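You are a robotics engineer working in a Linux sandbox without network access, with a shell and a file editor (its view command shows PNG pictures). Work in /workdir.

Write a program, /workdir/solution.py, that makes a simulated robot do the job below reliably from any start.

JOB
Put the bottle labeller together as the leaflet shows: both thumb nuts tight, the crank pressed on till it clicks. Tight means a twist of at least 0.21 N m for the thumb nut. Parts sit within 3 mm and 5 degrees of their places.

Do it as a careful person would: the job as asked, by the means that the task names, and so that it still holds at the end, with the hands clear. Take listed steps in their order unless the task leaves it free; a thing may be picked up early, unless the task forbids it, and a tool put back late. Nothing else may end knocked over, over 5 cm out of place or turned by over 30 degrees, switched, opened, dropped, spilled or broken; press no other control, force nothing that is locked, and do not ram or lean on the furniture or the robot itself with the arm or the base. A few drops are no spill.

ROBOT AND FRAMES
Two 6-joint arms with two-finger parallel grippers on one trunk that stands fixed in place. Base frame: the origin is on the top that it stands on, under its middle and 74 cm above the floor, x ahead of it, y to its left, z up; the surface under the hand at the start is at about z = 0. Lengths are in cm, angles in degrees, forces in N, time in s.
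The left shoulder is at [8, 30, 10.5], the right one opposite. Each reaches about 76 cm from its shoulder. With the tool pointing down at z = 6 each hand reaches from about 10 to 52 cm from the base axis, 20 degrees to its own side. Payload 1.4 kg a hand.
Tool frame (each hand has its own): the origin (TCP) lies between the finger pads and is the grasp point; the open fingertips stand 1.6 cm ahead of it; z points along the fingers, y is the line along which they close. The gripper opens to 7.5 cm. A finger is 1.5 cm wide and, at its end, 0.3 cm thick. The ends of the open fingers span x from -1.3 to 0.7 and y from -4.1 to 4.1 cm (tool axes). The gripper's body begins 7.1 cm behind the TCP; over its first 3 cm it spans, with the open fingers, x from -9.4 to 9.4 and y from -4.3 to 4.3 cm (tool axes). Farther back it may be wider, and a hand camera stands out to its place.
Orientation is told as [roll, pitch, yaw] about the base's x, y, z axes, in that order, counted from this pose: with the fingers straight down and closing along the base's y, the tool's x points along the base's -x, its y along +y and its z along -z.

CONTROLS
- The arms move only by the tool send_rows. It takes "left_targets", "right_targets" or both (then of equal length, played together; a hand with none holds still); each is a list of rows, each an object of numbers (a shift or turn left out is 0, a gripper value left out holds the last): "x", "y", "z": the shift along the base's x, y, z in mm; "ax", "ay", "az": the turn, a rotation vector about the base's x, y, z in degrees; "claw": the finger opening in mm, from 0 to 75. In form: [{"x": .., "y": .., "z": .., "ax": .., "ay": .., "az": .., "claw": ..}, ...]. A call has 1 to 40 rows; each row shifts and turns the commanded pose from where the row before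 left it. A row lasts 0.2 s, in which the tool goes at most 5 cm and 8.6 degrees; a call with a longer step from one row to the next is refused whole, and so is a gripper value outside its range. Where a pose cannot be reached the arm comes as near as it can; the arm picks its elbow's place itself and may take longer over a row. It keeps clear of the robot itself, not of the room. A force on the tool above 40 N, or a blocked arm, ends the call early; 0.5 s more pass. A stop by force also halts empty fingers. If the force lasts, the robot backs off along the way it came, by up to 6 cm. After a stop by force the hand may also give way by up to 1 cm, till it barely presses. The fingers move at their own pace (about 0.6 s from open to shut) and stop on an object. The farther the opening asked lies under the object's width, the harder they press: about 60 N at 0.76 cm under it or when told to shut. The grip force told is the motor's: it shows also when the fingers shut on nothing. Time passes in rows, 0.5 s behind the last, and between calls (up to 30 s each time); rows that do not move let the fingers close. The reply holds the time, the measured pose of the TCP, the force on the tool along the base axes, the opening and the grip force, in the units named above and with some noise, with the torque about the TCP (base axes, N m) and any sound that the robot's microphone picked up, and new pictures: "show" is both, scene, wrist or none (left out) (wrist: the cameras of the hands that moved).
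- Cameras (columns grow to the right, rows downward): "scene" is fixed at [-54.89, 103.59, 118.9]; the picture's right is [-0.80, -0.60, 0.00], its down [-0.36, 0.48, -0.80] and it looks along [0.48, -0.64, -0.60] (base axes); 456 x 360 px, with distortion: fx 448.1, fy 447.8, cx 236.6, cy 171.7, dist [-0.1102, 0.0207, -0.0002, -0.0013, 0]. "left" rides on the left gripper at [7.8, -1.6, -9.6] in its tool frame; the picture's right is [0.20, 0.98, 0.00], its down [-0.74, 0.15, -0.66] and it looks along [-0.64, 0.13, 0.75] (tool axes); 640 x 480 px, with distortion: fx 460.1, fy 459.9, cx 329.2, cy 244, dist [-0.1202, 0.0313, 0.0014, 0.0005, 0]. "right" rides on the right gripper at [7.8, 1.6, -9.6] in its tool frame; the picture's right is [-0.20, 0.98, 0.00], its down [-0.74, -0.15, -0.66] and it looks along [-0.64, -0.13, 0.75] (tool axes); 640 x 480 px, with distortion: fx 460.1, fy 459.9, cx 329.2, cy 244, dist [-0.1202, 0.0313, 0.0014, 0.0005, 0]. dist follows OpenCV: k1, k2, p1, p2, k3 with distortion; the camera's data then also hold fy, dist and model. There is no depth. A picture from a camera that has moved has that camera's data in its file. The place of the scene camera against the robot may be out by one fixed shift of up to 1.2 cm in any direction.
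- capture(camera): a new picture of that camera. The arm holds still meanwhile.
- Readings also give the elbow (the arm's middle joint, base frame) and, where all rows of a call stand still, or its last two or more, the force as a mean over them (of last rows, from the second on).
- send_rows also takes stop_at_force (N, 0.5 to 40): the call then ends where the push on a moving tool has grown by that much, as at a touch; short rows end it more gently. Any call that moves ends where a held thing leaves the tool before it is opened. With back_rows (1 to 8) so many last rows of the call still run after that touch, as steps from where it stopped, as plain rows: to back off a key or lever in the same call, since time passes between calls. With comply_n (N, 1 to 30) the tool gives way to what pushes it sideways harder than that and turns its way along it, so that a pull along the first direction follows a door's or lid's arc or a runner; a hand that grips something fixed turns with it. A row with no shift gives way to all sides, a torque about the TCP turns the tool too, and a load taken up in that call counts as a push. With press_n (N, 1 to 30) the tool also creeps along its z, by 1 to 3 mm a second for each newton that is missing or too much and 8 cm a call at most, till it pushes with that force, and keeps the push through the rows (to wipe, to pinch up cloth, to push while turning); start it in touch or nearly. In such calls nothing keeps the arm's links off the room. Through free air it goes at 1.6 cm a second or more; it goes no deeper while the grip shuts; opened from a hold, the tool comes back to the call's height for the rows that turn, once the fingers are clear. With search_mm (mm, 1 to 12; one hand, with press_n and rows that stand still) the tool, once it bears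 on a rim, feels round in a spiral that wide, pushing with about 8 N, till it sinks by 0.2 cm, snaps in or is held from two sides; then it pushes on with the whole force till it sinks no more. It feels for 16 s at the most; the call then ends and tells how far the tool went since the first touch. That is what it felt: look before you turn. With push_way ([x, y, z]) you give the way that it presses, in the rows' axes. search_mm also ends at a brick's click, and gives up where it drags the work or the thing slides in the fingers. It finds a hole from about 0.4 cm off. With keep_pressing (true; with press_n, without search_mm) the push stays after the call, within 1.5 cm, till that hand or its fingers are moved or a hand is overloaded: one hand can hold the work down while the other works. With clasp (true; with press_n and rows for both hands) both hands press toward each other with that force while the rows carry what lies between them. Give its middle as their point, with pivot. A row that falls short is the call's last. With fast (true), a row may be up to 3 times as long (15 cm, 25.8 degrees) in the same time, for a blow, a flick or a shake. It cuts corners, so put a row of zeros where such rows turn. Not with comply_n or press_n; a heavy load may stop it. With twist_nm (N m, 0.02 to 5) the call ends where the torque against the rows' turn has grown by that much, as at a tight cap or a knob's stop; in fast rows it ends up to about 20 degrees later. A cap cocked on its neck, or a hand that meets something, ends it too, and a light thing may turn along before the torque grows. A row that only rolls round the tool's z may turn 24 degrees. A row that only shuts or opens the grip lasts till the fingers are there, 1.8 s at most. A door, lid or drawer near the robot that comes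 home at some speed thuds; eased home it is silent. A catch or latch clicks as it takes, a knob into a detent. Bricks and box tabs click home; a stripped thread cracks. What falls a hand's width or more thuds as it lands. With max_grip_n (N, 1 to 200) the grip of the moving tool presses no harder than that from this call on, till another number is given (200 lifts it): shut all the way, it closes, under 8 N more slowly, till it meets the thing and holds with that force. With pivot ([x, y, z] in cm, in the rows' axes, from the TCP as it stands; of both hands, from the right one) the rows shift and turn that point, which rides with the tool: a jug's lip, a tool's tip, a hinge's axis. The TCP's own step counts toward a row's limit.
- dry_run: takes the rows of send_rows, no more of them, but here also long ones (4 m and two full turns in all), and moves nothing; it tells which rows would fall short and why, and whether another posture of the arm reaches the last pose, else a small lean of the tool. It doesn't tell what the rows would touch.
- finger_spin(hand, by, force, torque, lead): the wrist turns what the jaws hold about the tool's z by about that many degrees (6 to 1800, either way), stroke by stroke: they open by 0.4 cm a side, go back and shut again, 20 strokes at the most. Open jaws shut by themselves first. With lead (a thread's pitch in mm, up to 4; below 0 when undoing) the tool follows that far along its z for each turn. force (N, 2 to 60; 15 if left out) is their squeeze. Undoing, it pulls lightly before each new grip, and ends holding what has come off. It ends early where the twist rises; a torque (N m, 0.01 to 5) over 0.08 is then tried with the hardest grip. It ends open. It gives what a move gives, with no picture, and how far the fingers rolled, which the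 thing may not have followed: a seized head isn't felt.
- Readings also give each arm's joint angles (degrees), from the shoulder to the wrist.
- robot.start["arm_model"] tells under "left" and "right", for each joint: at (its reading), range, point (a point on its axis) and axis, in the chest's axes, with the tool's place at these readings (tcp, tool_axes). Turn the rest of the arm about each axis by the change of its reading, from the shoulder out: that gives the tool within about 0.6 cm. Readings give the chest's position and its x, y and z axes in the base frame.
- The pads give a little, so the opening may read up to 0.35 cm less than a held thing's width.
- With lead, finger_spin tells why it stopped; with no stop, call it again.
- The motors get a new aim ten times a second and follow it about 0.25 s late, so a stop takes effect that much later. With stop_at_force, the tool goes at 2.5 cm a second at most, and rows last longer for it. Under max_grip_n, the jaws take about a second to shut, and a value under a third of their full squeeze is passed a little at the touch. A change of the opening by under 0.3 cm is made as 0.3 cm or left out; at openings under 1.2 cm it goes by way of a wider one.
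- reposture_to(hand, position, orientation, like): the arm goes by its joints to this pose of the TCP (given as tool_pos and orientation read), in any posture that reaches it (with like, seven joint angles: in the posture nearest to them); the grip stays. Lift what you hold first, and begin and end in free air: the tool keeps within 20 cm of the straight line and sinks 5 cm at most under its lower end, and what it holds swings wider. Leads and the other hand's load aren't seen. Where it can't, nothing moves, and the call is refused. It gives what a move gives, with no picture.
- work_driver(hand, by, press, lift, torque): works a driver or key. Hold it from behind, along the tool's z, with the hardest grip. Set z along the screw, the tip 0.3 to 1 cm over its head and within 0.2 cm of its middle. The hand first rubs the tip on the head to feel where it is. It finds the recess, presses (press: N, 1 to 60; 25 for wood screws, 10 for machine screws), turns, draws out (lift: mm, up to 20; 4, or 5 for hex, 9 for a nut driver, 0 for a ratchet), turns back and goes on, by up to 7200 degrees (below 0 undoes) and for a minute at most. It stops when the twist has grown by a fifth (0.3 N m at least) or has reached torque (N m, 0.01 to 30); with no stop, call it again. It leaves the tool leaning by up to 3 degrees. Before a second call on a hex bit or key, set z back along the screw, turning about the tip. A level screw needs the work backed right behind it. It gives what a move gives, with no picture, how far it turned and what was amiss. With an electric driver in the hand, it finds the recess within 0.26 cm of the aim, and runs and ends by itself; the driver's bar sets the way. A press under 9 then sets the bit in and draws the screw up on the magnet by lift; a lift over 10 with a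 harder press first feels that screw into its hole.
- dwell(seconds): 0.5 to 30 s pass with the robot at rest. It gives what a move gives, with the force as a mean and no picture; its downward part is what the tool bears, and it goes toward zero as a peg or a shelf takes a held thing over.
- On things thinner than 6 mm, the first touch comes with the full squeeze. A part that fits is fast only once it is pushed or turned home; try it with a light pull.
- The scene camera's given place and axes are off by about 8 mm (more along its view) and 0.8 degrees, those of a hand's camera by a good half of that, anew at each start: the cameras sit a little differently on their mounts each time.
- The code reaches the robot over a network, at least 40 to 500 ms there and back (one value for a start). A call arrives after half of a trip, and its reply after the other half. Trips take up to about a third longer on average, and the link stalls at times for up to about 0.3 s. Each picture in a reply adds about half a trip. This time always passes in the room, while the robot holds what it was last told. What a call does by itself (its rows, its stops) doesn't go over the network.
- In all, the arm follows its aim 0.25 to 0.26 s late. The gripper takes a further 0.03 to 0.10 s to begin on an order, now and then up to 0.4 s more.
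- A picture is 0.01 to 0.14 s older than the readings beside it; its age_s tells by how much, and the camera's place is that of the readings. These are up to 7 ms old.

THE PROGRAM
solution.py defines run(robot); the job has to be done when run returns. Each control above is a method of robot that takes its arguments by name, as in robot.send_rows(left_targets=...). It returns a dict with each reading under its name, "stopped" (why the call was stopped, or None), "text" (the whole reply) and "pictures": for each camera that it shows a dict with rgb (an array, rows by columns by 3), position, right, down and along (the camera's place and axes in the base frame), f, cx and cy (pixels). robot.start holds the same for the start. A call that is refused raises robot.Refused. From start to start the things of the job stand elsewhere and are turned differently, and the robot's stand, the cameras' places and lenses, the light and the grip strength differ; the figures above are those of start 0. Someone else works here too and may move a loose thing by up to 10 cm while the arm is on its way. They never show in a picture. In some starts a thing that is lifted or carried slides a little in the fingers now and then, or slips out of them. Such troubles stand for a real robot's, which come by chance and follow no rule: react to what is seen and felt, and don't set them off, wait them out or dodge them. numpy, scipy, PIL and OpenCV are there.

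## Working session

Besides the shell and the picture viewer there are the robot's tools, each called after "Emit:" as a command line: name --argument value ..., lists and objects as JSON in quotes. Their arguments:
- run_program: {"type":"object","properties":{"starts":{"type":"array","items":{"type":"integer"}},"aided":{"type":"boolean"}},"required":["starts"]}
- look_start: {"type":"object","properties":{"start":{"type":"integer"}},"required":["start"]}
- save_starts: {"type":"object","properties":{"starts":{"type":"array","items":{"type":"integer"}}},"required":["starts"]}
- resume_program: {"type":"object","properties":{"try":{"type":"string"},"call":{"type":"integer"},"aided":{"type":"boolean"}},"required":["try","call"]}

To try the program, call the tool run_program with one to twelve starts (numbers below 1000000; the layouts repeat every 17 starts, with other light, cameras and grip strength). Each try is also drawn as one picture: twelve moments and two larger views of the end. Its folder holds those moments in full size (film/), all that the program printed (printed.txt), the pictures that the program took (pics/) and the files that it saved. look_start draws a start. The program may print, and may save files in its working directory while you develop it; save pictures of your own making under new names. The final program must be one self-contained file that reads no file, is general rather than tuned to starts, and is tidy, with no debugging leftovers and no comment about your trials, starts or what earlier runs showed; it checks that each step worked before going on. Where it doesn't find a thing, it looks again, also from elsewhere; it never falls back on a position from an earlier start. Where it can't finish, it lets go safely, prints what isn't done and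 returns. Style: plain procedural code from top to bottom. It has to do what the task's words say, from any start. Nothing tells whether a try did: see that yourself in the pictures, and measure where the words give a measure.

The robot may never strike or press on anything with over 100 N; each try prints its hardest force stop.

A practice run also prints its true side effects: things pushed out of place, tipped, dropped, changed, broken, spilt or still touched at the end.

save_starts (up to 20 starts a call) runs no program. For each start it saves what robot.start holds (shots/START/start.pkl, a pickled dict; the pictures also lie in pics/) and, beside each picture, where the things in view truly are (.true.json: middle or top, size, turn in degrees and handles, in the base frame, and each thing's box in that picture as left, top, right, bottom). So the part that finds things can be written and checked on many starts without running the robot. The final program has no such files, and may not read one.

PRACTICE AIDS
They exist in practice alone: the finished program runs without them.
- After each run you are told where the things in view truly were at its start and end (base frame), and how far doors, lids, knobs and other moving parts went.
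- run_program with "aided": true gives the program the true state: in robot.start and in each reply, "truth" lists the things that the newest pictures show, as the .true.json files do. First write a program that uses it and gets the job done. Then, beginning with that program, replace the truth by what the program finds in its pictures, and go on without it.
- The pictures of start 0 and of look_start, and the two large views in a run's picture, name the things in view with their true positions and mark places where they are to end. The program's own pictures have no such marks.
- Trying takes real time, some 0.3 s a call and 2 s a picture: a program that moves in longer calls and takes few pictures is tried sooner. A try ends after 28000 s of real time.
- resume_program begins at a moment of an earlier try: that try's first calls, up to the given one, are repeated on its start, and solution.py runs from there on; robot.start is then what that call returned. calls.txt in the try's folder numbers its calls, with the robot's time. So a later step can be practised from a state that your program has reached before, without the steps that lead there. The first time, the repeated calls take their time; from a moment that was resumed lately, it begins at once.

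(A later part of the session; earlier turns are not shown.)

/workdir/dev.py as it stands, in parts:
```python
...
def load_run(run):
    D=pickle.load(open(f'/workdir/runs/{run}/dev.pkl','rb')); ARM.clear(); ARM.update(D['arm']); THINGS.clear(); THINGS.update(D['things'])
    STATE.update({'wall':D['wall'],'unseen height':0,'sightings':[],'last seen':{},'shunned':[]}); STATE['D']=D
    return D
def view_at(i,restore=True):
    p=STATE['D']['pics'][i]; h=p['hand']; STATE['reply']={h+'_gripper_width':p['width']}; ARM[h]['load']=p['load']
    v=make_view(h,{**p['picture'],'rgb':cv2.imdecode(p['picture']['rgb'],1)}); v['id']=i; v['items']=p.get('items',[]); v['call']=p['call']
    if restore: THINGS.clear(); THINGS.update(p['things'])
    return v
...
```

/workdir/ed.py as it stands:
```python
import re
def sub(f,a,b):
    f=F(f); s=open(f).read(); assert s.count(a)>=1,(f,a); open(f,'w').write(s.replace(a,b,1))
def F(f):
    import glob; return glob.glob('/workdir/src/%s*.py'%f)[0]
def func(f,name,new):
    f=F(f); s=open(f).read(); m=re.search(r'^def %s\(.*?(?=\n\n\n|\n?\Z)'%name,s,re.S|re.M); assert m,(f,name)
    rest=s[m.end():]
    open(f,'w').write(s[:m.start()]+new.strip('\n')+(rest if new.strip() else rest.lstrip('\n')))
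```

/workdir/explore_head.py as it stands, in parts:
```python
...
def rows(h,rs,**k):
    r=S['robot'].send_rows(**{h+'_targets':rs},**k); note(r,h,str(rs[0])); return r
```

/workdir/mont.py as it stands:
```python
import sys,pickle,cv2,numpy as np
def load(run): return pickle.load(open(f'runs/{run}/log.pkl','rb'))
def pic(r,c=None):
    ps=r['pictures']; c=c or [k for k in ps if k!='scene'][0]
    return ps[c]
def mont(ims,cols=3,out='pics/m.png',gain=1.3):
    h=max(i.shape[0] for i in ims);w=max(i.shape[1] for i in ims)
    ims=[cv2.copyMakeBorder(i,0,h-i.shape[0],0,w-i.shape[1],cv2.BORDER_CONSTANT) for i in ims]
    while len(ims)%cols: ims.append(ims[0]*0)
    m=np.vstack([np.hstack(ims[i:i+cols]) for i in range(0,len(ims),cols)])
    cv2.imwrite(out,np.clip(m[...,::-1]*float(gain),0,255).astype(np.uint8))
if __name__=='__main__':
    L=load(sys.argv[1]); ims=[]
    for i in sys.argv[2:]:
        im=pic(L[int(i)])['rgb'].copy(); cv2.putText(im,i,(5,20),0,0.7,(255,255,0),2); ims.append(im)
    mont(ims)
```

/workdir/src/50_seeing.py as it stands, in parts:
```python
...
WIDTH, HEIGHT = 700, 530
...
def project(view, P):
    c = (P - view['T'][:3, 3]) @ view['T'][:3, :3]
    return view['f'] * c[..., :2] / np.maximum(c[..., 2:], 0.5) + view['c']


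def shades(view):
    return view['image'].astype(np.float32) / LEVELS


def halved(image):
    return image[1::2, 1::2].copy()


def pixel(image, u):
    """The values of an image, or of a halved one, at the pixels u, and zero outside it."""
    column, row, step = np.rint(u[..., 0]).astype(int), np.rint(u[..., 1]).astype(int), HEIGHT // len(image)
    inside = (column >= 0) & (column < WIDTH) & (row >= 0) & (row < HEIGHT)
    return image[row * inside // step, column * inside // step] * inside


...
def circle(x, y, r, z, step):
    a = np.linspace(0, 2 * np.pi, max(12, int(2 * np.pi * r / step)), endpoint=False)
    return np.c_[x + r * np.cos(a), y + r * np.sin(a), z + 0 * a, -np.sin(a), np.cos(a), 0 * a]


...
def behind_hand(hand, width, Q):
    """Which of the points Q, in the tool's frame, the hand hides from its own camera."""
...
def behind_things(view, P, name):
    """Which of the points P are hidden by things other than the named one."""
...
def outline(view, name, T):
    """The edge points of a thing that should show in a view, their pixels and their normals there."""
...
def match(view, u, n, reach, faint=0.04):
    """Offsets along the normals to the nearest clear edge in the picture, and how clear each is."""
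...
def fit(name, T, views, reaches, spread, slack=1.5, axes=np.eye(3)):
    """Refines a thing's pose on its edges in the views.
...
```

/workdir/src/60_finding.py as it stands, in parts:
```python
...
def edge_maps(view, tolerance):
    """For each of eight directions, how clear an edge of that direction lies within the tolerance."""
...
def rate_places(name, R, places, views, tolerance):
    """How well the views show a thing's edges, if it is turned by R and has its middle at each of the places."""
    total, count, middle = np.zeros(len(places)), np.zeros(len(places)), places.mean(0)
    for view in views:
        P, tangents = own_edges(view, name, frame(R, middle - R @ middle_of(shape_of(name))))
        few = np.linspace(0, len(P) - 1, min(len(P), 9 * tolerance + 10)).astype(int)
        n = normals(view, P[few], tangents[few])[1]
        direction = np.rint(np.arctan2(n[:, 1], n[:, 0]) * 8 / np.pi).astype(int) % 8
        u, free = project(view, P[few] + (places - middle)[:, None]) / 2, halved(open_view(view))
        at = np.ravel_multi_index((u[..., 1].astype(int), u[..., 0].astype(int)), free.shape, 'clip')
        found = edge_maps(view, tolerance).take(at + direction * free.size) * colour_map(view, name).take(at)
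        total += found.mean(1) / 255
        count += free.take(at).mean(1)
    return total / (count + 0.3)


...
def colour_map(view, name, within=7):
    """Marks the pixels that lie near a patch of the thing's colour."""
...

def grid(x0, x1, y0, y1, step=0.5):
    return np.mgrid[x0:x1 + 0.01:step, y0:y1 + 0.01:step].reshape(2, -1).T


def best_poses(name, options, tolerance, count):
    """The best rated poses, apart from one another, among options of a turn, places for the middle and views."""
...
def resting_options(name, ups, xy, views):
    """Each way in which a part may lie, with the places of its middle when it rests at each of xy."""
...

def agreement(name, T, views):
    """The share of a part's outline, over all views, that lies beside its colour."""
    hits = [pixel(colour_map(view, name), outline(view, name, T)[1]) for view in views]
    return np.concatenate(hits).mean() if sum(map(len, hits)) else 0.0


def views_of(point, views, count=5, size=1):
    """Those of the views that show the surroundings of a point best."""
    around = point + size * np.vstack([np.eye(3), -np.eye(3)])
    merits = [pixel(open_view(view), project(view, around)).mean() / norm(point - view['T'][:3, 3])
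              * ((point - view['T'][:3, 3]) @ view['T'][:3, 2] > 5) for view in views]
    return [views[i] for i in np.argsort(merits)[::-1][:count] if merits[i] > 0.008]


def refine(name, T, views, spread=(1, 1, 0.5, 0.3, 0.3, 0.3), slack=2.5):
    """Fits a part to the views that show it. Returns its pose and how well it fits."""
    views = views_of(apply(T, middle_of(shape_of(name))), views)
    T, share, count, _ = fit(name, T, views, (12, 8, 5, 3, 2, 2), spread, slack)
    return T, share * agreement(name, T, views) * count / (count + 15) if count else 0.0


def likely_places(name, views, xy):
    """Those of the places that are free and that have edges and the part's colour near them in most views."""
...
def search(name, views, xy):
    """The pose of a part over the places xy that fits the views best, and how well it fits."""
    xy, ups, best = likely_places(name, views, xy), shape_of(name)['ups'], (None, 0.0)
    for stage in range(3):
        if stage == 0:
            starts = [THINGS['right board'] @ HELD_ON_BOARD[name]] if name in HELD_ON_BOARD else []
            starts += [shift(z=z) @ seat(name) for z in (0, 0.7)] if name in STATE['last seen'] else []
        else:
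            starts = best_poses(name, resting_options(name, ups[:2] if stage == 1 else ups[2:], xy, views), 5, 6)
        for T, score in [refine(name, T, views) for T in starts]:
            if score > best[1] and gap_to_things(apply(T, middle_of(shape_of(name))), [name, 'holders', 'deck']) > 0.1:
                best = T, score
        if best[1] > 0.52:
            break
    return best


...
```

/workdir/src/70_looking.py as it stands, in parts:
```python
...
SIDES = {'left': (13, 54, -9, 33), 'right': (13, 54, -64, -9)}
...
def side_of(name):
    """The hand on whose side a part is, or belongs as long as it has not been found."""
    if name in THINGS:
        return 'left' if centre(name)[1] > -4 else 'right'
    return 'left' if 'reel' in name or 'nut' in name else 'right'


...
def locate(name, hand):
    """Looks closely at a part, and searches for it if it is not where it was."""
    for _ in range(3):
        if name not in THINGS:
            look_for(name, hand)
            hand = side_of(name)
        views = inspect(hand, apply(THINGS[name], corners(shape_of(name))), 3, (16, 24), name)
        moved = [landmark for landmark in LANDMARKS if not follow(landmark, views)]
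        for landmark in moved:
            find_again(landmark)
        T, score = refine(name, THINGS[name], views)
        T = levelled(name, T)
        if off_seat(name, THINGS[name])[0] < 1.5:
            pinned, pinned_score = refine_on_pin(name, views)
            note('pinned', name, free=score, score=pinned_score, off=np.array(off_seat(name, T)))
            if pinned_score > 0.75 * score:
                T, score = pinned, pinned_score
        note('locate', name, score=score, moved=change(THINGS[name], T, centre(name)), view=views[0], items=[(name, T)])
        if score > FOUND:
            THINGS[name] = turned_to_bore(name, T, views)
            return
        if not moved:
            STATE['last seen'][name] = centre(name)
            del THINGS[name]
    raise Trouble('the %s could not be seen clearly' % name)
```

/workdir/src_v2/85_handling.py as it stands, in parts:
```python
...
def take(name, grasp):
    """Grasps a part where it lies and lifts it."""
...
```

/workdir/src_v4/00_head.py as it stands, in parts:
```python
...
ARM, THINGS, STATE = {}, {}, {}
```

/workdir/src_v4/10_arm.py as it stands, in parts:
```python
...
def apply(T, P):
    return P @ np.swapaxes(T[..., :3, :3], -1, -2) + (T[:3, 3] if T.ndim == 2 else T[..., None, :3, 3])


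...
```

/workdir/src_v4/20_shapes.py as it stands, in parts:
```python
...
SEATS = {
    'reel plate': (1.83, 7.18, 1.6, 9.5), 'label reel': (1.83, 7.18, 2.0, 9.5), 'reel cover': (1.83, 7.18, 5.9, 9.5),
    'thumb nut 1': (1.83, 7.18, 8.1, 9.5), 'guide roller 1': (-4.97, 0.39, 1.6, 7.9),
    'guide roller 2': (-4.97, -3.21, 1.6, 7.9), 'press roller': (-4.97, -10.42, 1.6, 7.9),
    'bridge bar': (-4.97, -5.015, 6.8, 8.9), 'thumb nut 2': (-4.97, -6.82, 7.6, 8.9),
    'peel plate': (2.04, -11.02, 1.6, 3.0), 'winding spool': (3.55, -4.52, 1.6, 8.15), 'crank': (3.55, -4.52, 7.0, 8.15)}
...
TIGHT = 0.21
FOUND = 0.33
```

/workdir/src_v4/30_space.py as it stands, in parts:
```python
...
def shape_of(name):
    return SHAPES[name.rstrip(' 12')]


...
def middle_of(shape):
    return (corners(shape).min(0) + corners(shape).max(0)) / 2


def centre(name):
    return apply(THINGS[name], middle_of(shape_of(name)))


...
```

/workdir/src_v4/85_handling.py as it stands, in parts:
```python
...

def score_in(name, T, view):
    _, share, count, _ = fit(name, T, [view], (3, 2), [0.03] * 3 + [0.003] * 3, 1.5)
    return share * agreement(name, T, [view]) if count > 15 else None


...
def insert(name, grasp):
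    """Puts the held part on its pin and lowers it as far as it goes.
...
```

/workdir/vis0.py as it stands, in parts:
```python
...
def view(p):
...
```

View /workdir/pics/m.png

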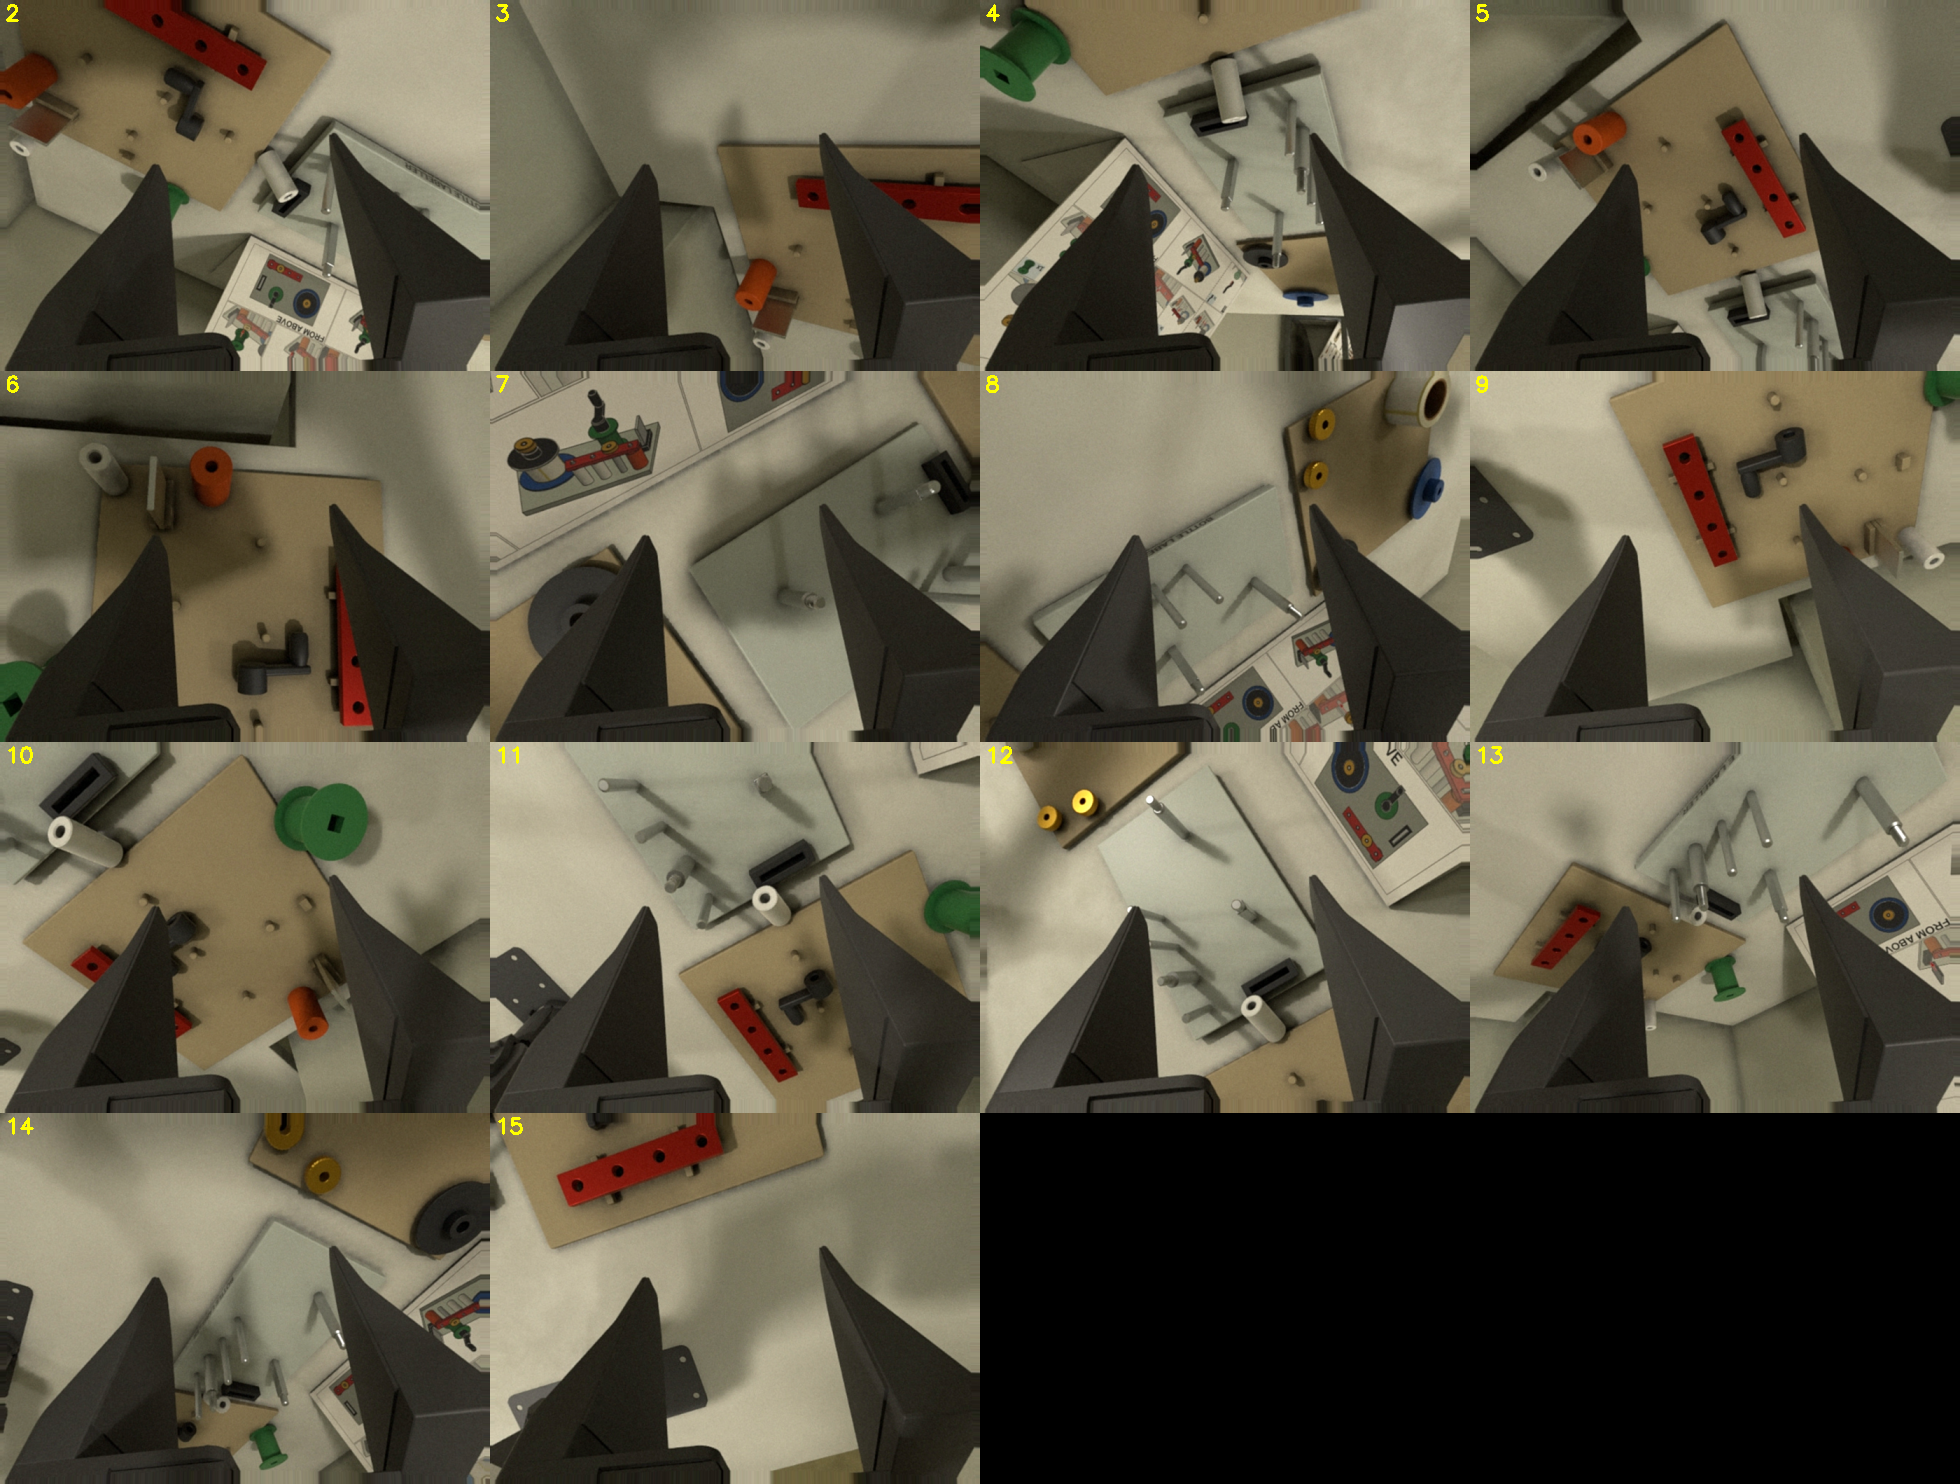

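```bash
cd /workdir && cat layouts.py | head -30; for f in runs/01[47]_*/log.txt; do grep -E " locate " $f; done | sed -E 's/^ *[0-9]+ +[0-9]+ locate //; s/ moved.*//; s/ [12] score/ score/' | python -c "
import sys,collections
d=collections.defaultdict(list)
for l in sys.stdin:
    n,s=l.split(' score='); d[n].append(float(s))
for n,v in d.items(): print(n,' '.join('%d'%(100*x) for x in sorted(v)[:22]),'... n=%d med %.2f'%(len(v),sorted(v)[len(v)//2]))
"
```

```text
import json,glob
for s in range(17):
    T={}
    for f in glob.glob(f'shots/{s}/pics/*.true.json'):
        for t in json.load(open(f))['things']: T[(t['name'],tuple(t['centre']))]=t
    print(s,'|',' ; '.join(f"{t['name'].replace('thumb ','').replace('reel p','p').replace('reel c','c').replace(' roller','').replace('winding ','').replace('label ','')} {t['centre'][0]:.0f},{t['centre'][1]:.0f},{t['centre'][2]}"+(f" T{t['tilt']} y{t['yaw']:.0f}" if t['tilt']>2 else '') for k,t in sorted(T.items()) if t['name'] not in('leaflet','parts board','labeller deck','peel plate','bridge bar')))
reel plate 1 34 54 56 59 63 63 65 65 66 66 67 68 69 70 70 71 71 71 71 71 72 ... n=35 med 0.71
label reel 8 11 47 59 65 66 67 67 67 68 69 69 70 70 70 71 72 72 73 73 73 73 ... n=35 med 0.72
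reel cover 2 13 18 28 30 40 50 54 54 55 56 59 62 62 63 67 67 67 68 68 68 69 ... n=40 med 0.68
thumb nut 28 30 33 39 39 40 44 44 44 44 47 48 48 48 48 49 49 50 50 51 51 51 ... n=130 med 0.60
guide roller 14 15 16 17 23 28 28 30 32 32 35 36 38 40 44 45 51 51 53 54 55 55 ... n=86 med 0.63
press roller 28 53 56 60 63 63 64 64 66 68 70 71 71 72 72 73 74 74 76 77 77 77 ... n=27 med 0.72
bridge bar 37 51 54 61 62 63 63 64 65 65 66 66 70 70 71 71 71 72 72 74 79 79 ... n=24 med 0.70
peel plate 36 54 56 57 60 60 61 61 62 63 63 64 65 67 67 69 69 69 71 71 ... n=20 med 0.63
winding spool 55 62 65 66 67 67 67 68 69 69 69 70 70 70 71 71 74 75 76 76 ... n=20 med 0.69
crank 27 32 39 43 44 44 48 51 52 52 53 55 55 56 56 56 56 56 56 56 56 57 ... n=63 med 0.60
```

```bash
cd /workdir && cat > mkE.py <<'EOF'
"""episodes of search: survey and look_for"""
import pickle,glob,re,json,numpy as np,os
from dev import *
def truth(layout):
    T={}
    for f in glob.glob(f'shots/{layout}/pics/*.true.json'):
        for t in json.load(open(f))['things']: T[(t['name'],tuple(t['centre']))]=t
    return list(T)
E=[]
for d in sorted(glob.glob('runs/01[47]_*')+glob.glob('runs/01[89]_*')+glob.glob('runs/02*')):
    if not os.path.exists(d+'/dev.pkl'): continue
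    run=d.split('/')[1]; D=load_run(run); L=open(d+'/log.txt').read().splitlines()
    if run=='017_start315' or not any(' found reel plate' in l for l in L): continue
    k=min(D['snap'],key=lambda k:k[1]); S=pickle.loads(D['snap'][k]); arm={h:{a:b for a,b in v.items() if a!='view'} for h,v in S['arm'].items()}
    pics=[p for p in D['pics'][2:] if p['call']<=k[1]]
    E.append(dict(run=run,kind='survey',arm=arm,things=S['things'],pics=pics,wall=S['state']['wall'],truth=truth(int(run.split('start')[1])%17)))
    for i,l in enumerate(L):
        m=re.match(r' *(\d+) +\d+ search (.*) score=([\d.]+) at=(.*)',l)
        if m:
            n=int(m[1]); ps=[p for p in D['pics'] if p['call']<=n]; last=ps[-1]; sel=[]
            for p in ps[::-1]:
                if p['hand']==last['hand'] and m[2] not in p['things'] and len(sel)<10 and n-p['call']<30 and not p['load']: sel.append(p)
                else: break
            nxt=[x for x in L[i+1:] if ' locate '+m[2] in x][:1]
            E.append(dict(run=run,kind='search',call=n,name=m[2],arm=arm,things=last['things'],pics=sel[::-1],wall=S['state']['wall'],score=float(m[3]),at=m[4],after=nxt and float(re.search(r'score=([\d.]+)',nxt[0])[1])))
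os.makedirs('eps',exist_ok=True)
for i,e in enumerate(E): pickle.dump(e,open('eps/%03d.pkl'%i,'wb'))
for i,e in enumerate(E):
    if e['kind']=='search': print(i,e['run'],e['call'],e['name'],len(e['pics']),e['score'],e['at'],e['after'])
print(len(E))
EOF
python mkE.py
```

```text
1 014_start102 79 reel plate 7 0.75 [56.24 22.82 0.08] 0.71
2 014_start102 764 thumb nut 2 7 0.68 [38.63 27.93 0.66] 0.4
3 014_start102 1175 crank 7 0.65 [18.21 -5.38 1.22] 0.58
5 014_start104 97 reel plate 7 0.76 [46.82 24.67 0.88] 0.74
6 014_start104 688 bridge bar 7 0.79 [27.88 -33.09 0.73] 0.64
9 014_start109 631 press roller 7 0.84 [38.04 -63.39 1.18] 0.7
12 014_start115 186 reel cover 7 0.82 [40.36 3.08 0.97] 0.76
14 017_start307 580 bridge bar 7 0.61 [24.92 -42.24 1.62] 0.72
17 017_start309 151 label reel 7 0.81 [28.44 12.53 0.95] 0.74
18 017_start309 539 guide roller 1 7 0.71 [31.04 -16.30 1.76] 0.59
19 017_start309 617 guide roller 2 7 0.55 [29.30 -17.70 2.48] 0.29
20 017_start309 637 guide roller 2 7 0.51 [33.75 -26.31 2.66] 0.36
21 017_start309 678 guide roller 2 7 0.44 [52.03 -17.74 0.01] 0.29
22 017_start309 721 guide roller 2 7 0.49 [50.87 -4.74 0.41] 0.4
24 017_start310 255 thumb nut 1 7 0.76 [26.91 15.29 0.82] 0.67
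25 017_start310 473 guide roller 1 7 0.57 [27.72 -39.63 2.09] 0.56
29 017_start314 589 press roller 7 0.67 [19.84 -15.42 -0.25] 0.63
31 017_start316 268 thumb nut 1 7 0.67 [19.89 -21.76 -0.08] 0.62
32 017_start316 309 thumb nut 1 7 0.67 [19.88 -22.04 0.13] 0.6
33 017_start316 615 guide roller 2 7 0.59 [29.56 -19.99 1.60] 0.55
34 017_start316 817 thumb nut 2 7 0.64 [25.02 -5.41 -0.51] 0.55
36 017_start317 136 label reel 7 0.74 [29.09 27.65 0.17] 0.77
37 017_start317 509 guide roller 2 7 0.7 [43.86 -56.34 1.34] 0.66
38 017_start317 561 guide roller 2 7 0.7 [48.79 -56.08 1.43] 0.73
39 017_start317 613 guide roller 2 7 0.7 [48.42 -55.96 1.35] 0.62
40 017_start317 666 guide roller 2 7 0.73 [48.38 -57.21 1.40] 0.6
41 017_start317 1170 crank 7 0.68 [45.68 -47.37 1.05] 0.57
42
```

```bash
cd /workdir && cat > t35.py <<'EOF'
from dev import *
import sys,time
def episode(i):
    e=pickle.load(open('eps/%03d.pkl'%i,'rb')); ARM.clear(); ARM.update(e['arm']); STATE['D']=e
    STATE.update({'wall':e['wall'],'unseen height':0,'sightings':[],'last seen':{},'shunned':[]})
    V=[view_at(j,False) for j in range(len(e['pics']))]; THINGS.clear(); THINGS.update(e['things']); return e,V
def novel(view,name):
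    mask=np.ones((HEIGHT,WIDTH),np.uint8)
    for other,T in THINGS.items():
        if other==name: continue
        u=np.rint(outline(view,other,T)[1]).astype(np.int32)
        if other=='leaflet' and len(u)>2:
            P=apply(T,np.c_[grid(0,32,-21,21,1.5),np.zeros(22*29)]); P=P[(P-view['T'][:3,3])@view['T'][:3,2]>3]
            if len(P)>2: cv2.fillConvexPoly(mask,cv2.convexHull(np.clip(project(view,P),-3000,3000).astype(np.int32)),0)
        for a in u: cv2.circle(mask,(int(a[0]),int(a[1])),4,0,-1)
    return mask
def core(shape):
    pts=[]
    for x,y,r,z0,z1 in shape.get('cyl',[]):
        for z in np.linspace(z0,z1,8)[1:-1]: pts.append(circle(x,y,.65*r,z,.5)[:,:3])
    for b in shape.get('box',[]):
        pts.append(np.stack(np.meshgrid(*[np.linspace(b[2*i],b[2*i+1],6)[1:-1] for i in range(3)]),-1).reshape(-1,3))
    return np.vstack(pts)
def feats(name,T,views):
    views=views_of(apply(T,middle_of(shape_of(name))),views)
    T,share,count,_=fit(name,T,views,(12,8,5,3,2,2),(1,1,.5,.3,.3,.3),2.5)
    if not count: return T,None
    nov,col,plain,ch=[],[],[],[]
    for v in views:
        _,u,n=outline(v,name,T)
        if len(u)<4: continue
        nov.append(pixel(v['novel'],u))
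        for s in (-9,9):
            m,w=match(v,u+s*n,n,2); ch.append(w*np.exp(-.5*m**2))
        P=apply(T,core(shape_of(name))); P=P[~behind_hand(v['hand'],v['width'],apply(inv(v['tool']),P))]; P=P[~behind_things(v,P,name)]; c=project(v,P); c=c[pixel(v['inside'],c)>0]
        if not len(c): continue
        col.append(pixel(colour_map(v,name,2),c))
        c=c[norm(c[:,None]-u,axis=2).min(1)>5]
        if 'grad' not in v:
            im=cv2.GaussianBlur(shades(v),(0,0),1.); g=sum((cv2.Sobel(im,cv2.CV_32F,*o)/8)**2 for o in((1,0),(0,1))).sum(2); v['grad']=g/(g+.03**2)
        plain.append(1-pixel(v['grad'],c))
    M=lambda a:np.concatenate(a).mean() if a and sum(map(len,a)) else 0
    return T,[share*count/(count+15),agreement(name,T,views),M(nov),M(col),M(plain),M(ch),len(views)]
if __name__=='__main__':
  R=[]
  for i in range(int(sys.argv[1]),42,2):
    e,V=episode(i); name='guide roller 2'
    if e['kind']=='search' and 'guide' not in e['name']: continue
    if e['kind']=='survey':
        V=[v for v in V if v['hand']=='right']; good=[np.array(c) for n,c in e['truth'] if n=='guide roller']; good+=[centre(n) for n in THINGS if 'guide' in n and centre(n)[0]<53]
        for n in ('guide roller 1','guide roller 2'): THINGS.pop(n,None)
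    else:
        name=e['name']; good=[np.array([float(x) for x in e['at'].strip('[]').split()])] if e['after']>.45 else []
    for v in V: v['novel']=novel(v,name)
    xy=likely_places(name,V,grid(*SIDES['right'])); ups=shape_of(name)['ups']
    for st,u in enumerate((ups[:2],ups[2:])):
        for k,T in enumerate(best_poses(name,resting_options(name,u,xy,V),5,14)):
            T,f=feats(name,T,V); c=apply(T,middle_of(shape_of(name)))
            if f: R.append((i,st,k,min([norm((c-g)[:2]) for g in good]+[99]),*c,abs(T[2,2]),*f))
  np.save('/tmp/f%s.npy'%sys.argv[1],np.array(R))
EOF
time (python t35.py 0 & python t35.py 1; wait); cat > t36.py <<'EOF'
import numpy as np
np.set_printoptions(precision=2,suppress=True,linewidth=200)
R=np.vstack([np.load('/tmp/f0.npy'),np.load('/tmp/f1.npy')]); sc=R[:,8]*R[:,9]
print('ep st k dist x y z up | share agree novel col plain chance n')
t=R[(R[:,3]<2.8)&(sc>.5)]; seen=set(); rows=[]
for r in t[np.argsort(-t[:,8]*t[:,9])]:
    k=(r[0],round(r[4]/4),round(r[5]/4))
    if k not in seen: seen.add(k); rows.append(r)
print(np.array(rows)); f=R[R[:,3]>5]; print('false'); print(f[np.argsort(-f[:,8]*f[:,9])][:30])
EOF
python t36.py
```

```text
ep st k dist x y z up | share agree novel col plain chance n
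[[  8.     1.     2.     0.    31.25 -29.25   2.1    0.44   0.8    1.     0.79   1.     0.81   0.2    5.  ]
 [ 11.     0.     6.     0.    21.69 -34.49   1.12   0.01   0.77   1.     0.97   1.     0.77   0.19   5.  ]
 [ 11.     0.     2.     0.01  44.84 -55.28   3.32   1.     0.77   1.     0.9    0.99   0.68   0.19   5.  ]
 [ 16.     1.     0.     0.    34.14 -28.96   2.67   0.72   0.76   1.     0.55   0.99   0.75   0.27   5.  ]
 [ 15.     0.     0.     0.    31.97 -33.99   3.3    1.     0.78   0.97   0.86   0.94   0.69   0.21   5.  ]
 [  4.     0.     1.     0.01  26.02 -55.55   3.33   1.     0.76   0.99   0.93   0.97   0.76   0.2    5.  ]
 [ 10.     0.     3.     0.    29.82 -38.16   3.38   1.     0.8    0.94   0.94   0.94   0.7    0.23   5.  ]
 [ 15.     0.     1.     0.    25.87 -55.54   3.31   1.     0.74   0.99   0.94   0.97   0.74   0.19   5.  ]
 [  4.     0.     0.     0.01  32.06 -33.99   3.28   1.     0.8    0.93   0.87   0.91   0.69   0.21   5.  ]
 [ 40.     0.     2.     2.5   45.91 -56.8    1.37   0.02   0.75   0.98   0.88   0.98   0.68   0.23   5.  ]
 [  8.     1.    12.     0.    25.71 -54.73   3.29   1.     0.75   0.98   0.93   0.95   0.78   0.2    5.  ]
 [ 35.     0.     2.     0.    29.57 -52.58   3.38   1.     0.81   0.91   0.89   0.92   0.72   0.21   5.  ]
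 [  0.     0.     0.     0.    33.95 -33.88   3.32   1.     0.77   0.95   0.91   0.93   0.73   0.25   5.  ]
 [ 30.     1.     8.     0.    28.14 -29.09   2.29   0.49   0.73   1.     0.76   1.     0.79   0.2    5.  ]
 [ 23.     1.     0.     0.    40.84 -29.12   2.16   0.45   0.72   1.     0.81   1.     0.76   0.15   5.  ]
 [ 27.     0.     0.     0.    26.63 -42.09   3.41   1.     0.8    0.89   0.96   0.86   0.72   0.22   5.  ]
 [ 18.     0.     0.     0.02  31.03 -16.28   4.26   1.     0.71   0.99   0.79   0.95   0.71   0.26   5.  ]
 [ 28.     1.     1.     0.    36.25 -29.48   2.71   0.66   0.71   1.     0.55   0.99   0.77   0.22   5.  ]
 [ 39.     0.     1.     2.49  45.93 -56.14   1.31   0.02   0.71   1.     0.87   0.99   0.65   0.17   5.  ]
 [ 38.     0.     2.     2.49  46.3  -56.25   1.41   0.01   0.72   0.98   0.98   1.     0.6    0.2    5.  ]
 [ 37.     0.     3.     2.5   46.36 -56.13   1.38   0.01   0.71   0.99   0.94   0.99   0.61   0.2    5.  ]
 [ 26.     0.     0.     0.02  27.69 -57.6    3.42   1.     0.77   0.9    0.91   0.91   0.7    0.2    5.  ]
 [ 27.     0.     6.     0.    48.52 -40.12   2.43   1.     0.69   1.     0.96   0.97   0.67   0.2    5.  ]
 [  7.     0.     0.     0.    27.5  -57.65   3.47   1.     0.73   0.93   0.92   0.91   0.65   0.26   5.  ]
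 [ 13.     0.     3.     0.    35.9  -32.28   3.44   1.     0.72   0.95   0.87   0.91   0.74   0.18   5.  ]
 [ 35.     0.     0.     0.01  46.52 -56.01   1.2    0.02   0.68   1.     0.94   0.96   0.76   0.2    4.  ]
 [ 23.     0.     1.     0.    35.19 -59.83   1.15   0.01   0.68   1.     0.81   0.98   0.6    0.22   5.  ]
 [  0.     0.     1.     0.    48.66 -41.1    2.45   1.     0.67   1.     1.     0.98   0.75   0.16   3.  ]
 [ 28.     0.     0.     0.    25.21 -54.87   3.35   1.     0.66   0.99   0.91   0.97   0.77   0.17   5.  ]
 [ 10.     0.     2.     0.    51.61 -40.51   1.12   0.02   0.64   1.     0.95   0.97   0.64   0.2    5.  ]
 [ 16.     1.    13.     0.29  46.17 -55.19   3.31   1.     0.68   0.93   0.89   0.88   0.62   0.25   4.  ]
 [ 13.     0.     1.     0.    17.37 -53.57   1.26   0.03   0.63   0.99   0.99   0.99   0.72   0.21   5.  ]
 [  7.     1.     8.     0.04  27.18 -62.64   3.34   1.     0.63   0.97   0.92   0.94   0.64   0.26   3.  ]
 [ 30.     0.     0.     0.    16.99 -42.44   1.1    0.02   0.6    1.     1.     1.     0.73   0.17   5.  ]
 [ 26.     1.    11.     1.3   27.6  -63.8    2.96   1.     0.6    1.     0.9    0.97   0.62   0.2    3.  ]
 [ 33.     0.     0.     0.03  29.53 -19.99   4.1    1.     0.59   1.     0.62   0.9    0.55   0.21   4.  ]
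 [ 25.     0.     8.     2.5   27.7  -42.13   2.09   0.     0.64   0.9    0.7    0.95   0.59   0.19   5.  ]
 [ 39.     1.     1.     2.39  46.03 -56.06   1.79   0.24   0.51   1.     0.9    1.     0.65   0.2    5.  ]]
false
[[ 25.     1.    11.    34.43  53.32 -16.6    2.02   0.38   0.75   1.     0.     1.     0.89   0.15   2.  ]
 [ 21.     0.     0.    99.    46.34 -55.17   3.43   1.     0.74   1.     0.87   1.     0.53   0.24   2.  ]
 [ 25.     1.     2.    34.36  53.28 -16.66   2.04   0.37   0.74   1.     0.     1.     0.92   0.13   2.  ]
 [ 33.     0.    13.    24.51  53.6  -15.21   1.22   0.15   0.7    1.     0.03   0.     0.     0.23   3.  ]
 [ 21.     1.     9.    99.    47.43 -56.55   2.82   1.     0.69   1.     0.91   1.     0.55   0.22   2.  ]
 [  0.     1.     8.    25.44  53.26 -16.07   1.97   0.19   0.67   1.     0.     1.     0.84   0.15   3.  ]
 [  4.     1.     5.    33.43  54.15  -8.89   2.76   0.71   0.67   1.     0.     0.     0.     0.36   5.  ]
 [ 21.     1.    13.    99.    44.42 -58.44   2.47   0.79   0.66   1.     0.     0.     0.     0.26   1.  ]
 [  0.     1.     9.    25.44  53.27 -16.08   1.99   0.2    0.66   1.     0.     1.     0.84   0.15   3.  ]
 [ 21.     1.     6.    99.    42.22 -58.93   2.76   0.95   0.65   1.     0.     1.     0.77   0.25   1.  ]
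 [ 19.     0.    13.    99.    53.52 -18.89   2.56   1.     0.65   1.     0.     0.     0.     0.31   5.  ]
 [  4.     1.     4.    33.12  53.6   -8.82   2.6    0.84   0.64   1.     0.     0.29   0.13   0.44   5.  ]
 [ 21.     1.    11.    99.    42.65 -59.94   2.46   0.94   0.64   1.     0.     1.     0.85   0.23   1.  ]
 [ 27.     1.     7.    29.96  52.52 -10.22   2.49   0.91   0.65   0.97   0.     0.     0.     0.42   5.  ]
 [ 15.     1.     7.    33.52  54.25  -8.95   2.59   0.67   0.62   1.     0.     0.     0.     0.48   5.  ]
 [ 21.     1.     5.    99.    42.45 -59.48   2.58   0.8    0.6    1.     0.04   1.     0.86   0.22   1.  ]
 [  0.     1.     2.    29.14  53.14 -11.95   2.46   0.87   0.59   1.     0.     1.     0.93   0.13   5.  ]
 [ 21.     1.     3.    99.    46.19 -54.82   3.45   0.92   0.59   1.     0.81   1.     0.55   0.22   2.  ]
 [ 15.     1.     8.    33.36  53.78  -8.74   2.61   0.88   0.59   1.     0.     1.     0.06   0.34   5.  ]
 [ 15.     1.    12.    33.46  53.81  -8.64   2.58   0.88   0.58   1.     0.     0.     0.     0.33   5.  ]
 [ 21.     1.     0.    99.    46.12 -54.9    3.71   0.98   0.58   1.     0.86   1.     0.53   0.19   2.  ]
 [ 21.     0.     3.    99.    47.51 -56.62   2.68   0.99   0.57   1.     0.9    1.     0.57   0.19   2.  ]
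 [ 20.     1.     7.    99.    52.   -13.74   1.96   0.32   0.57   1.     0.     1.     0.89   0.2    3.  ]
 [  8.     1.     5.    26.69  51.85 -12.08   2.63   0.76   0.57   1.     0.     1.     0.92   0.19   5.  ]
 [ 21.     0.     5.    99.    43.36 -61.68   2.42   1.     0.57   1.     0.04   1.     0.88   0.19   1.  ]
 [ 19.     1.     7.    99.    28.54 -24.21   4.13   0.7    0.56   1.     0.56   1.     0.49   0.16   1.  ]
 [  0.     0.     6.    25.67  53.66 -15.92   1.22   0.07   0.56   1.     0.     0.     0.     0.09   4.  ]
 [  0.     0.     5.    25.67  53.66 -15.92   1.22   0.07   0.56   1.     0.     0.     0.     0.09   4.  ]
 [  4.     1.     8.    33.06  53.6   -8.91   2.63   0.86   0.57   0.98   0.     0.17   0.16   0.49   5.  ]
 [ 21.     1.     2.    99.    41.88 -58.08   3.16   0.96   0.55   1.     0.     1.     0.71   0.2    1.  ]]
real	2m26.896s
user	4m44.829s
sys	0m0.946s
```

```bash
cd /workdir && cat > /tmp/e.py <<'EOF'
import sys; sys.path.insert(0,'/workdir')
from ed import *
sub('60','''def grid(x0,''','''def mark_known(views, name):
    """Marks, in each view, the pixels where no other known thing accounts for an edge."""
    for view in views:
        mask = np.ones((HEIGHT, WIDTH), np.uint8)
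        for other, T in THINGS.items():
            for u in outline(view, other, T)[1] if other != name else ():
                cv2.circle(mask, (int(u[0]), int(u[1])), 4, 0, -1)
        if 'leaflet' in THINGS:
            sheet = apply(THINGS['leaflet'], np.insert(grid(0, 32.4, -21, 21, 1.2), 2, 0, axis=1))
            ahead = sheet[(sheet - view['T'][:3, 3]) @ view['T'][:3, 2] > 3]
            if len(ahead):
                cv2.fillConvexPoly(mask, cv2.convexHull(project(view, ahead).astype(np.int32)), 0)
        view['unknown'] = halved(mask)


def grid(x0,''')
sub('60',"found = edge_maps(view, tolerance).take(at + direction * free.size) * colour_map(view, name).take(at)\n",
"fair = colour_map(view, name) & view.get('unknown', 1)\n        found = edge_maps(view, tolerance).take(at + direction * free.size) * fair.take(at)\n")
func('60','agreement','''
def agreement(name, T, views):
    """The share of a part's outline that lies beside its colour; less if other things account for much of it."""
    outlines = [(view, outline(view, name, T)[1]) for view in views]
    coloured = np.concatenate([pixel(colour_map(view, name), u) for view, u in outlines])
    new = np.concatenate([pixel(view['unknown'], u) for view, u in outlines])
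    return coloured.mean() * min(1, new.mean() / 0.55) if len(new) else 0.0
''')
sub('60','''    return T, share * agreement(name, T, views) * count / (count + 15) if count else 0.0
''','''    return T, share * agreement(name, T, views) * count / (count + 15) * min(1, 0.45 * len(views)) if count else 0.0
''')
sub('60','''    xy, ups, best = likely_places(name, views, xy), shape_of(name)['ups'], (None, 0.0)
''','''    mark_known(views, name)
    xy, ups, best = likely_places(name, views, xy), shape_of(name)['ups'], (None, 0.0)
''')
sub('60',"xy, views), 5, 6)","xy, views), 5, 9)")
sub('60',"        if best[1] > 0.52:","        if best[1] > SURE + 0.08:")
sub('20',"FOUND = 0.33","FOUND, SURE = 0.33, 0.5")
sub('70','''        T, score = refine(name, THINGS[name], views)
''','''        mark_known(views, name)
        T, score = refine(name, THINGS[name], views)
''')
sub('85','''def score_in(name, T, view):
''','''def score_in(name, T, view):
    mark_known([view], name)
''')
EOF
python /tmp/e.py; cat > t37.py <<'EOF'
from t35 import *
for i in range(int(sys.argv[1]),len(glob.glob('eps/*')),2):
    e,V=episode(i); t=time.process_time(); out=[]
    def rep(name,T,s,ref):
        c=None if T is None else apply(T,middle_of(shape_of(name)))
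        return '%s %.2f%s'%(name[:1]+name.split()[-1][:2],s,'' if c is None else ' %.1f'%norm(c-ref) if ref is not None and norm(c-ref)<3 else ' @%s'%c.round().tolist())
    if e['kind']=='survey':
        old={n:centre(n) for n in SEATS if n in THINGS}
        for n in SEATS: THINGS.pop(n,None)
        for name in sorted(SEATS, key=lambda part: ('guide' in part, 'crank' in part)):
            hand=side_of(name); T,s=search(name,[v for v in V if v['hand']==hand],grid(*SIDES[hand]))
            if s>FOUND: THINGS[name]=T
            ref=min((c for n,c in old.items() if n[:5]==name[:5]),key=lambda c:norm(c-centre(name)) if name in THINGS else 0)
            out.append(rep(name,T,s,ref))
        out.append('| none:'); old=THINGS.pop('guide roller 2'); THINGS['guide roller 21']=old
        T,s=search('guide roller 2',[v for v in V if v['hand']=='right'],grid(*SIDES['right'])); out.append(rep('guide roller 2',T,s,None))
    else:
        name=e['name']; STATE['last seen'][name]=0; at=np.array([float(x) for x in e['at'].strip('[]').split()])
        x,y=at[:2]; T,s=search(name,V,grid(max(x - 13, 8), min(x + 13, 58), max(y - 13, -68), min(y + 13, 38))); out.append(rep(name,T,s,at)+' was %.2f after %s'%(e['score'],e['after']))
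    print(i,e['run'][-3:],'%.0fs'%(time.process_time()-t),'; '.join(out),flush=True)
EOF
(python t37.py 0 > /tmp/a & python t37.py 1 > /tmp/b; wait); cat /tmp/a /tmp/b | sort -n
```

```text
0 102 41s rpl 0.68 0.0; lre 0.77 0.0; rco 0.78 0.0; t1 0.70 0.0; pro 0.78 0.0; bba 0.66 0.0; t2 0.69 0.3; ppl 0.61 0.0; wsp 0.68 0.0; ccr 0.44 1.2; g1 0.73 0.0; g2 0.67 0.0; | none:; g2 0.45 @[53.0, -27.0, 3.0]
1 102 2s rpl 0.74 1.1 was 0.75 after 0.71
2 102 2s t2 0.68 0.7 was 0.68 after 0.4
3 102 3s ccr 0.65 2.9 was 0.65 after 0.58
4 104 37s rpl 0.71 0.0; lre 0.78 0.0; rco 0.80 0.0; t1 0.80 0.0; pro 0.79 0.0; bba 0.73 0.0; t2 0.78 0.0; ppl 0.69 0.0; wsp 0.74 0.0; ccr 0.69 0.0; g1 0.75 0.0; g2 0.74 0.0; | none:; g2 0.39 @[54.0, -60.0, 1.0]
5 104 2s rpl 0.75 1.1 was 0.76 after 0.74
6 104 4s bba 0.79 0.4 was 0.79 after 0.64
7 107 48s rpl 0.80 0.0; lre 0.80 0.0; rco 0.77 0.0; t1 0.80 0.0; pro 0.79 0.0; bba 0.69 0.0; t2 0.77 0.0; ppl 0.55 0.0; wsp 0.66 0.0; ccr 0.57 0.0; g1 0.68 0.0; g2 0.64 0.0; | none:; g2 0.42 @[42.0, -64.0, 1.0]
8 109 44s rpl 0.77 0.0; lre 0.64 0.0; rco 0.72 0.0; t1 0.71 0.0; pro 0.81 0.0; bba 0.71 0.0; t2 0.68 0.0; ppl 0.63 0.0; wsp 0.74 0.0; ccr 0.67 0.0; g1 0.73 0.0; g2 0.80 0.0; | none:; g2 0.46 @[31.0, -65.0, 2.0]
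9 109 2s pro 0.84 2.5 was 0.84 after 0.7
10 111 44s rpl 0.79 0.0; lre 0.77 0.0; rco 0.80 0.0; t1 0.80 0.0; pro 0.80 0.0; bba 0.66 0.0; t2 0.78 0.0; ppl 0.61 0.0; wsp 0.69 0.0; ccr 0.66 0.0; g1 0.75 0.0; g2 0.64 0.0; | none:; g2 0.47 @[45.0, -58.0, 1.0]
11 115 38s rpl 0.77 0.0; lre 0.84 0.0; rco 0.80 0.0; t1 0.79 0.0; pro 0.85 0.0; bba 0.72 0.0; t2 0.77 0.0; ppl 0.59 0.0; wsp 0.71 0.0; ccr 0.70 0.0; g1 0.77 0.0; g2 0.77 0.0; | none:; g2 0.39 @[45.0, -64.0, 1.0]
12 115 2s rco 0.81 1.1 was 0.82 after 0.76
13 307 50s rpl 0.78 0.0; lre 0.73 0.0; rco 0.79 0.0; t1 0.73 0.0; pro 0.74 0.0; bba 0.62 0.0; t2 0.70 0.0; ppl 0.54 0.0; wsp 0.69 0.0; ccr 0.66 0.0; g1 0.68 0.0; g2 0.63 0.0; | none:; g2 0.38 @[31.0, -61.0, 1.0]
14 307 4s bba 0.62 0.4 was 0.61 after 0.72
15 308 42s rpl 0.61 0.0; lre 0.74 0.0; rco 0.76 0.0; t1 0.74 0.0; pro 0.75 0.0; bba 0.72 0.0; t2 0.71 0.0; ppl 0.66 0.0; wsp 0.74 0.0; ccr 0.68 0.0; g1 0.76 0.0; g2 0.74 0.0; | none:; g2 0.40 @[32.0, -61.0, 1.0]
16 309 51s rpl 0.79 0.1; lre 0.80 0.0; rco 0.81 0.0; t1 0.78 0.0; pro 0.77 0.0; bba 0.67 0.0; t2 0.73 0.0; ppl 0.65 0.0; wsp 0.69 0.0; ccr 0.59 0.0; g1 0.64 @[46.0, -55.0, 3.0]; g2 0.76 0.0; | none:; g2 0.44 @[32.0, -61.0, 1.0]
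17 309 2s lre 0.81 2.2 was 0.81 after 0.74
18 309 3s g1 0.71 2.5 was 0.71 after 0.59
19 309 3s g2 0.42 2.2 was 0.55 after 0.29
20 309 5s g2 0.33 @[31.0, -27.0, 2.0] was 0.51 after 0.36
21 309 5s g2 0.43 @[54.0, -28.0, 1.0] was 0.44 after 0.29
22 309 4s g2 0.33 @[42.0, -10.0, 3.0] was 0.49 after 0.4
23 310 52s rpl 0.68 0.0; lre 0.77 0.0; rco 0.80 0.0; t1 0.78 0.0; pro 0.72 0.0; bba 0.67 0.0; t2 0.74 0.1; ppl 0.57 0.0; wsp 0.70 0.0; ccr 0.58 0.0; g1 0.68 0.0; g2 0.72 0.0; | none:; g2 0.39 @[54.0, -63.0, 2.0]
24 310 1s t1 0.75 0.7 was 0.76 after 0.67
25 310 5s g1 0.57 2.5 was 0.57 after 0.56
26 311 39s rpl 0.75 0.0; lre 0.72 0.0; rco 0.74 0.0; t1 0.73 0.0; pro 0.86 0.0; bba 0.74 0.1; t2 0.73 0.0; ppl 0.59 0.0; wsp 0.71 0.0; ccr 0.63 0.0; g1 0.69 0.0; g2 0.69 0.0; | none:; g2 0.44 @[36.0, -64.0, 2.0]
27 312 49s rpl 0.71 0.0; lre 0.79 0.0; rco 0.79 0.0; t1 0.73 0.0; pro 0.81 0.0; bba 0.68 0.0; t2 0.65 0.1; ppl 0.62 0.0; wsp 0.71 0.0; ccr 0.54 0.1; g1 0.72 0.0; g2 0.69 0.0; | none:; g2 0.43 @[50.0, -61.0, 1.0]
28 314 46s rpl 0.73 0.0; lre 0.67 0.0; rco 0.72 0.0; t1 0.72 0.0; pro 0.76 0.0; bba 0.66 0.0; t2 0.67 0.0; ppl 0.62 0.0; wsp 0.64 0.0; ccr 0.64 0.0; g1 0.66 0.0; g2 0.71 0.0; | none:; g2 0.39 @[40.0, -59.0, 1.0]
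29 314 1s pro 0.66 2.5 was 0.67 after 0.63
30 316 57s rpl 0.76 0.0; lre 0.66 0.0; rco 0.72 0.0; t1 0.68 0.0; pro 0.76 0.0; bba 0.67 0.0; t2 0.67 0.1; ppl 0.59 0.0; wsp 0.66 0.0; ccr 0.57 0.0; g1 0.60 0.0; g2 0.73 0.0; | none:; g2 0.36 @[48.0, -61.0, 1.0]
31 316 1s t1 0.68 0.7 was 0.67 after 0.62
32 316 1s t1 0.66 0.7 was 0.67 after 0.6
33 316 3s g2 0.59 2.5 was 0.59 after 0.55
34 316 2s t2 0.64 0.7 was 0.64 after 0.55
35 317 49s rpl 0.66 0.0; lre 0.76 0.0; rco 0.73 0.0; t1 0.75 0.0; pro 0.82 0.0; bba 0.72 0.0; t2 0.66 0.0; ppl 0.72 0.0; wsp 0.68 0.0; ccr 0.41 @[43.0, -49.0, 2.0]; g1 0.73 0.0; g2 0.70 0.0; | none:; g2 0.34 @[36.0, -63.0, 2.0]
36 317 2s lre 0.74 2.3 was 0.74 after 0.77
37 317 2s g2 0.70 2.5 was 0.70 after 0.66
38 317 2s g2 0.71 2.5 was 0.70 after 0.73
39 317 2s g2 0.69 2.4 was 0.70 after 0.62
40 317 3s g2 0.73 2.5 was 0.73 after 0.6
41 317 4s ccr 0.68 2.8 was 0.68 after 0.57
```

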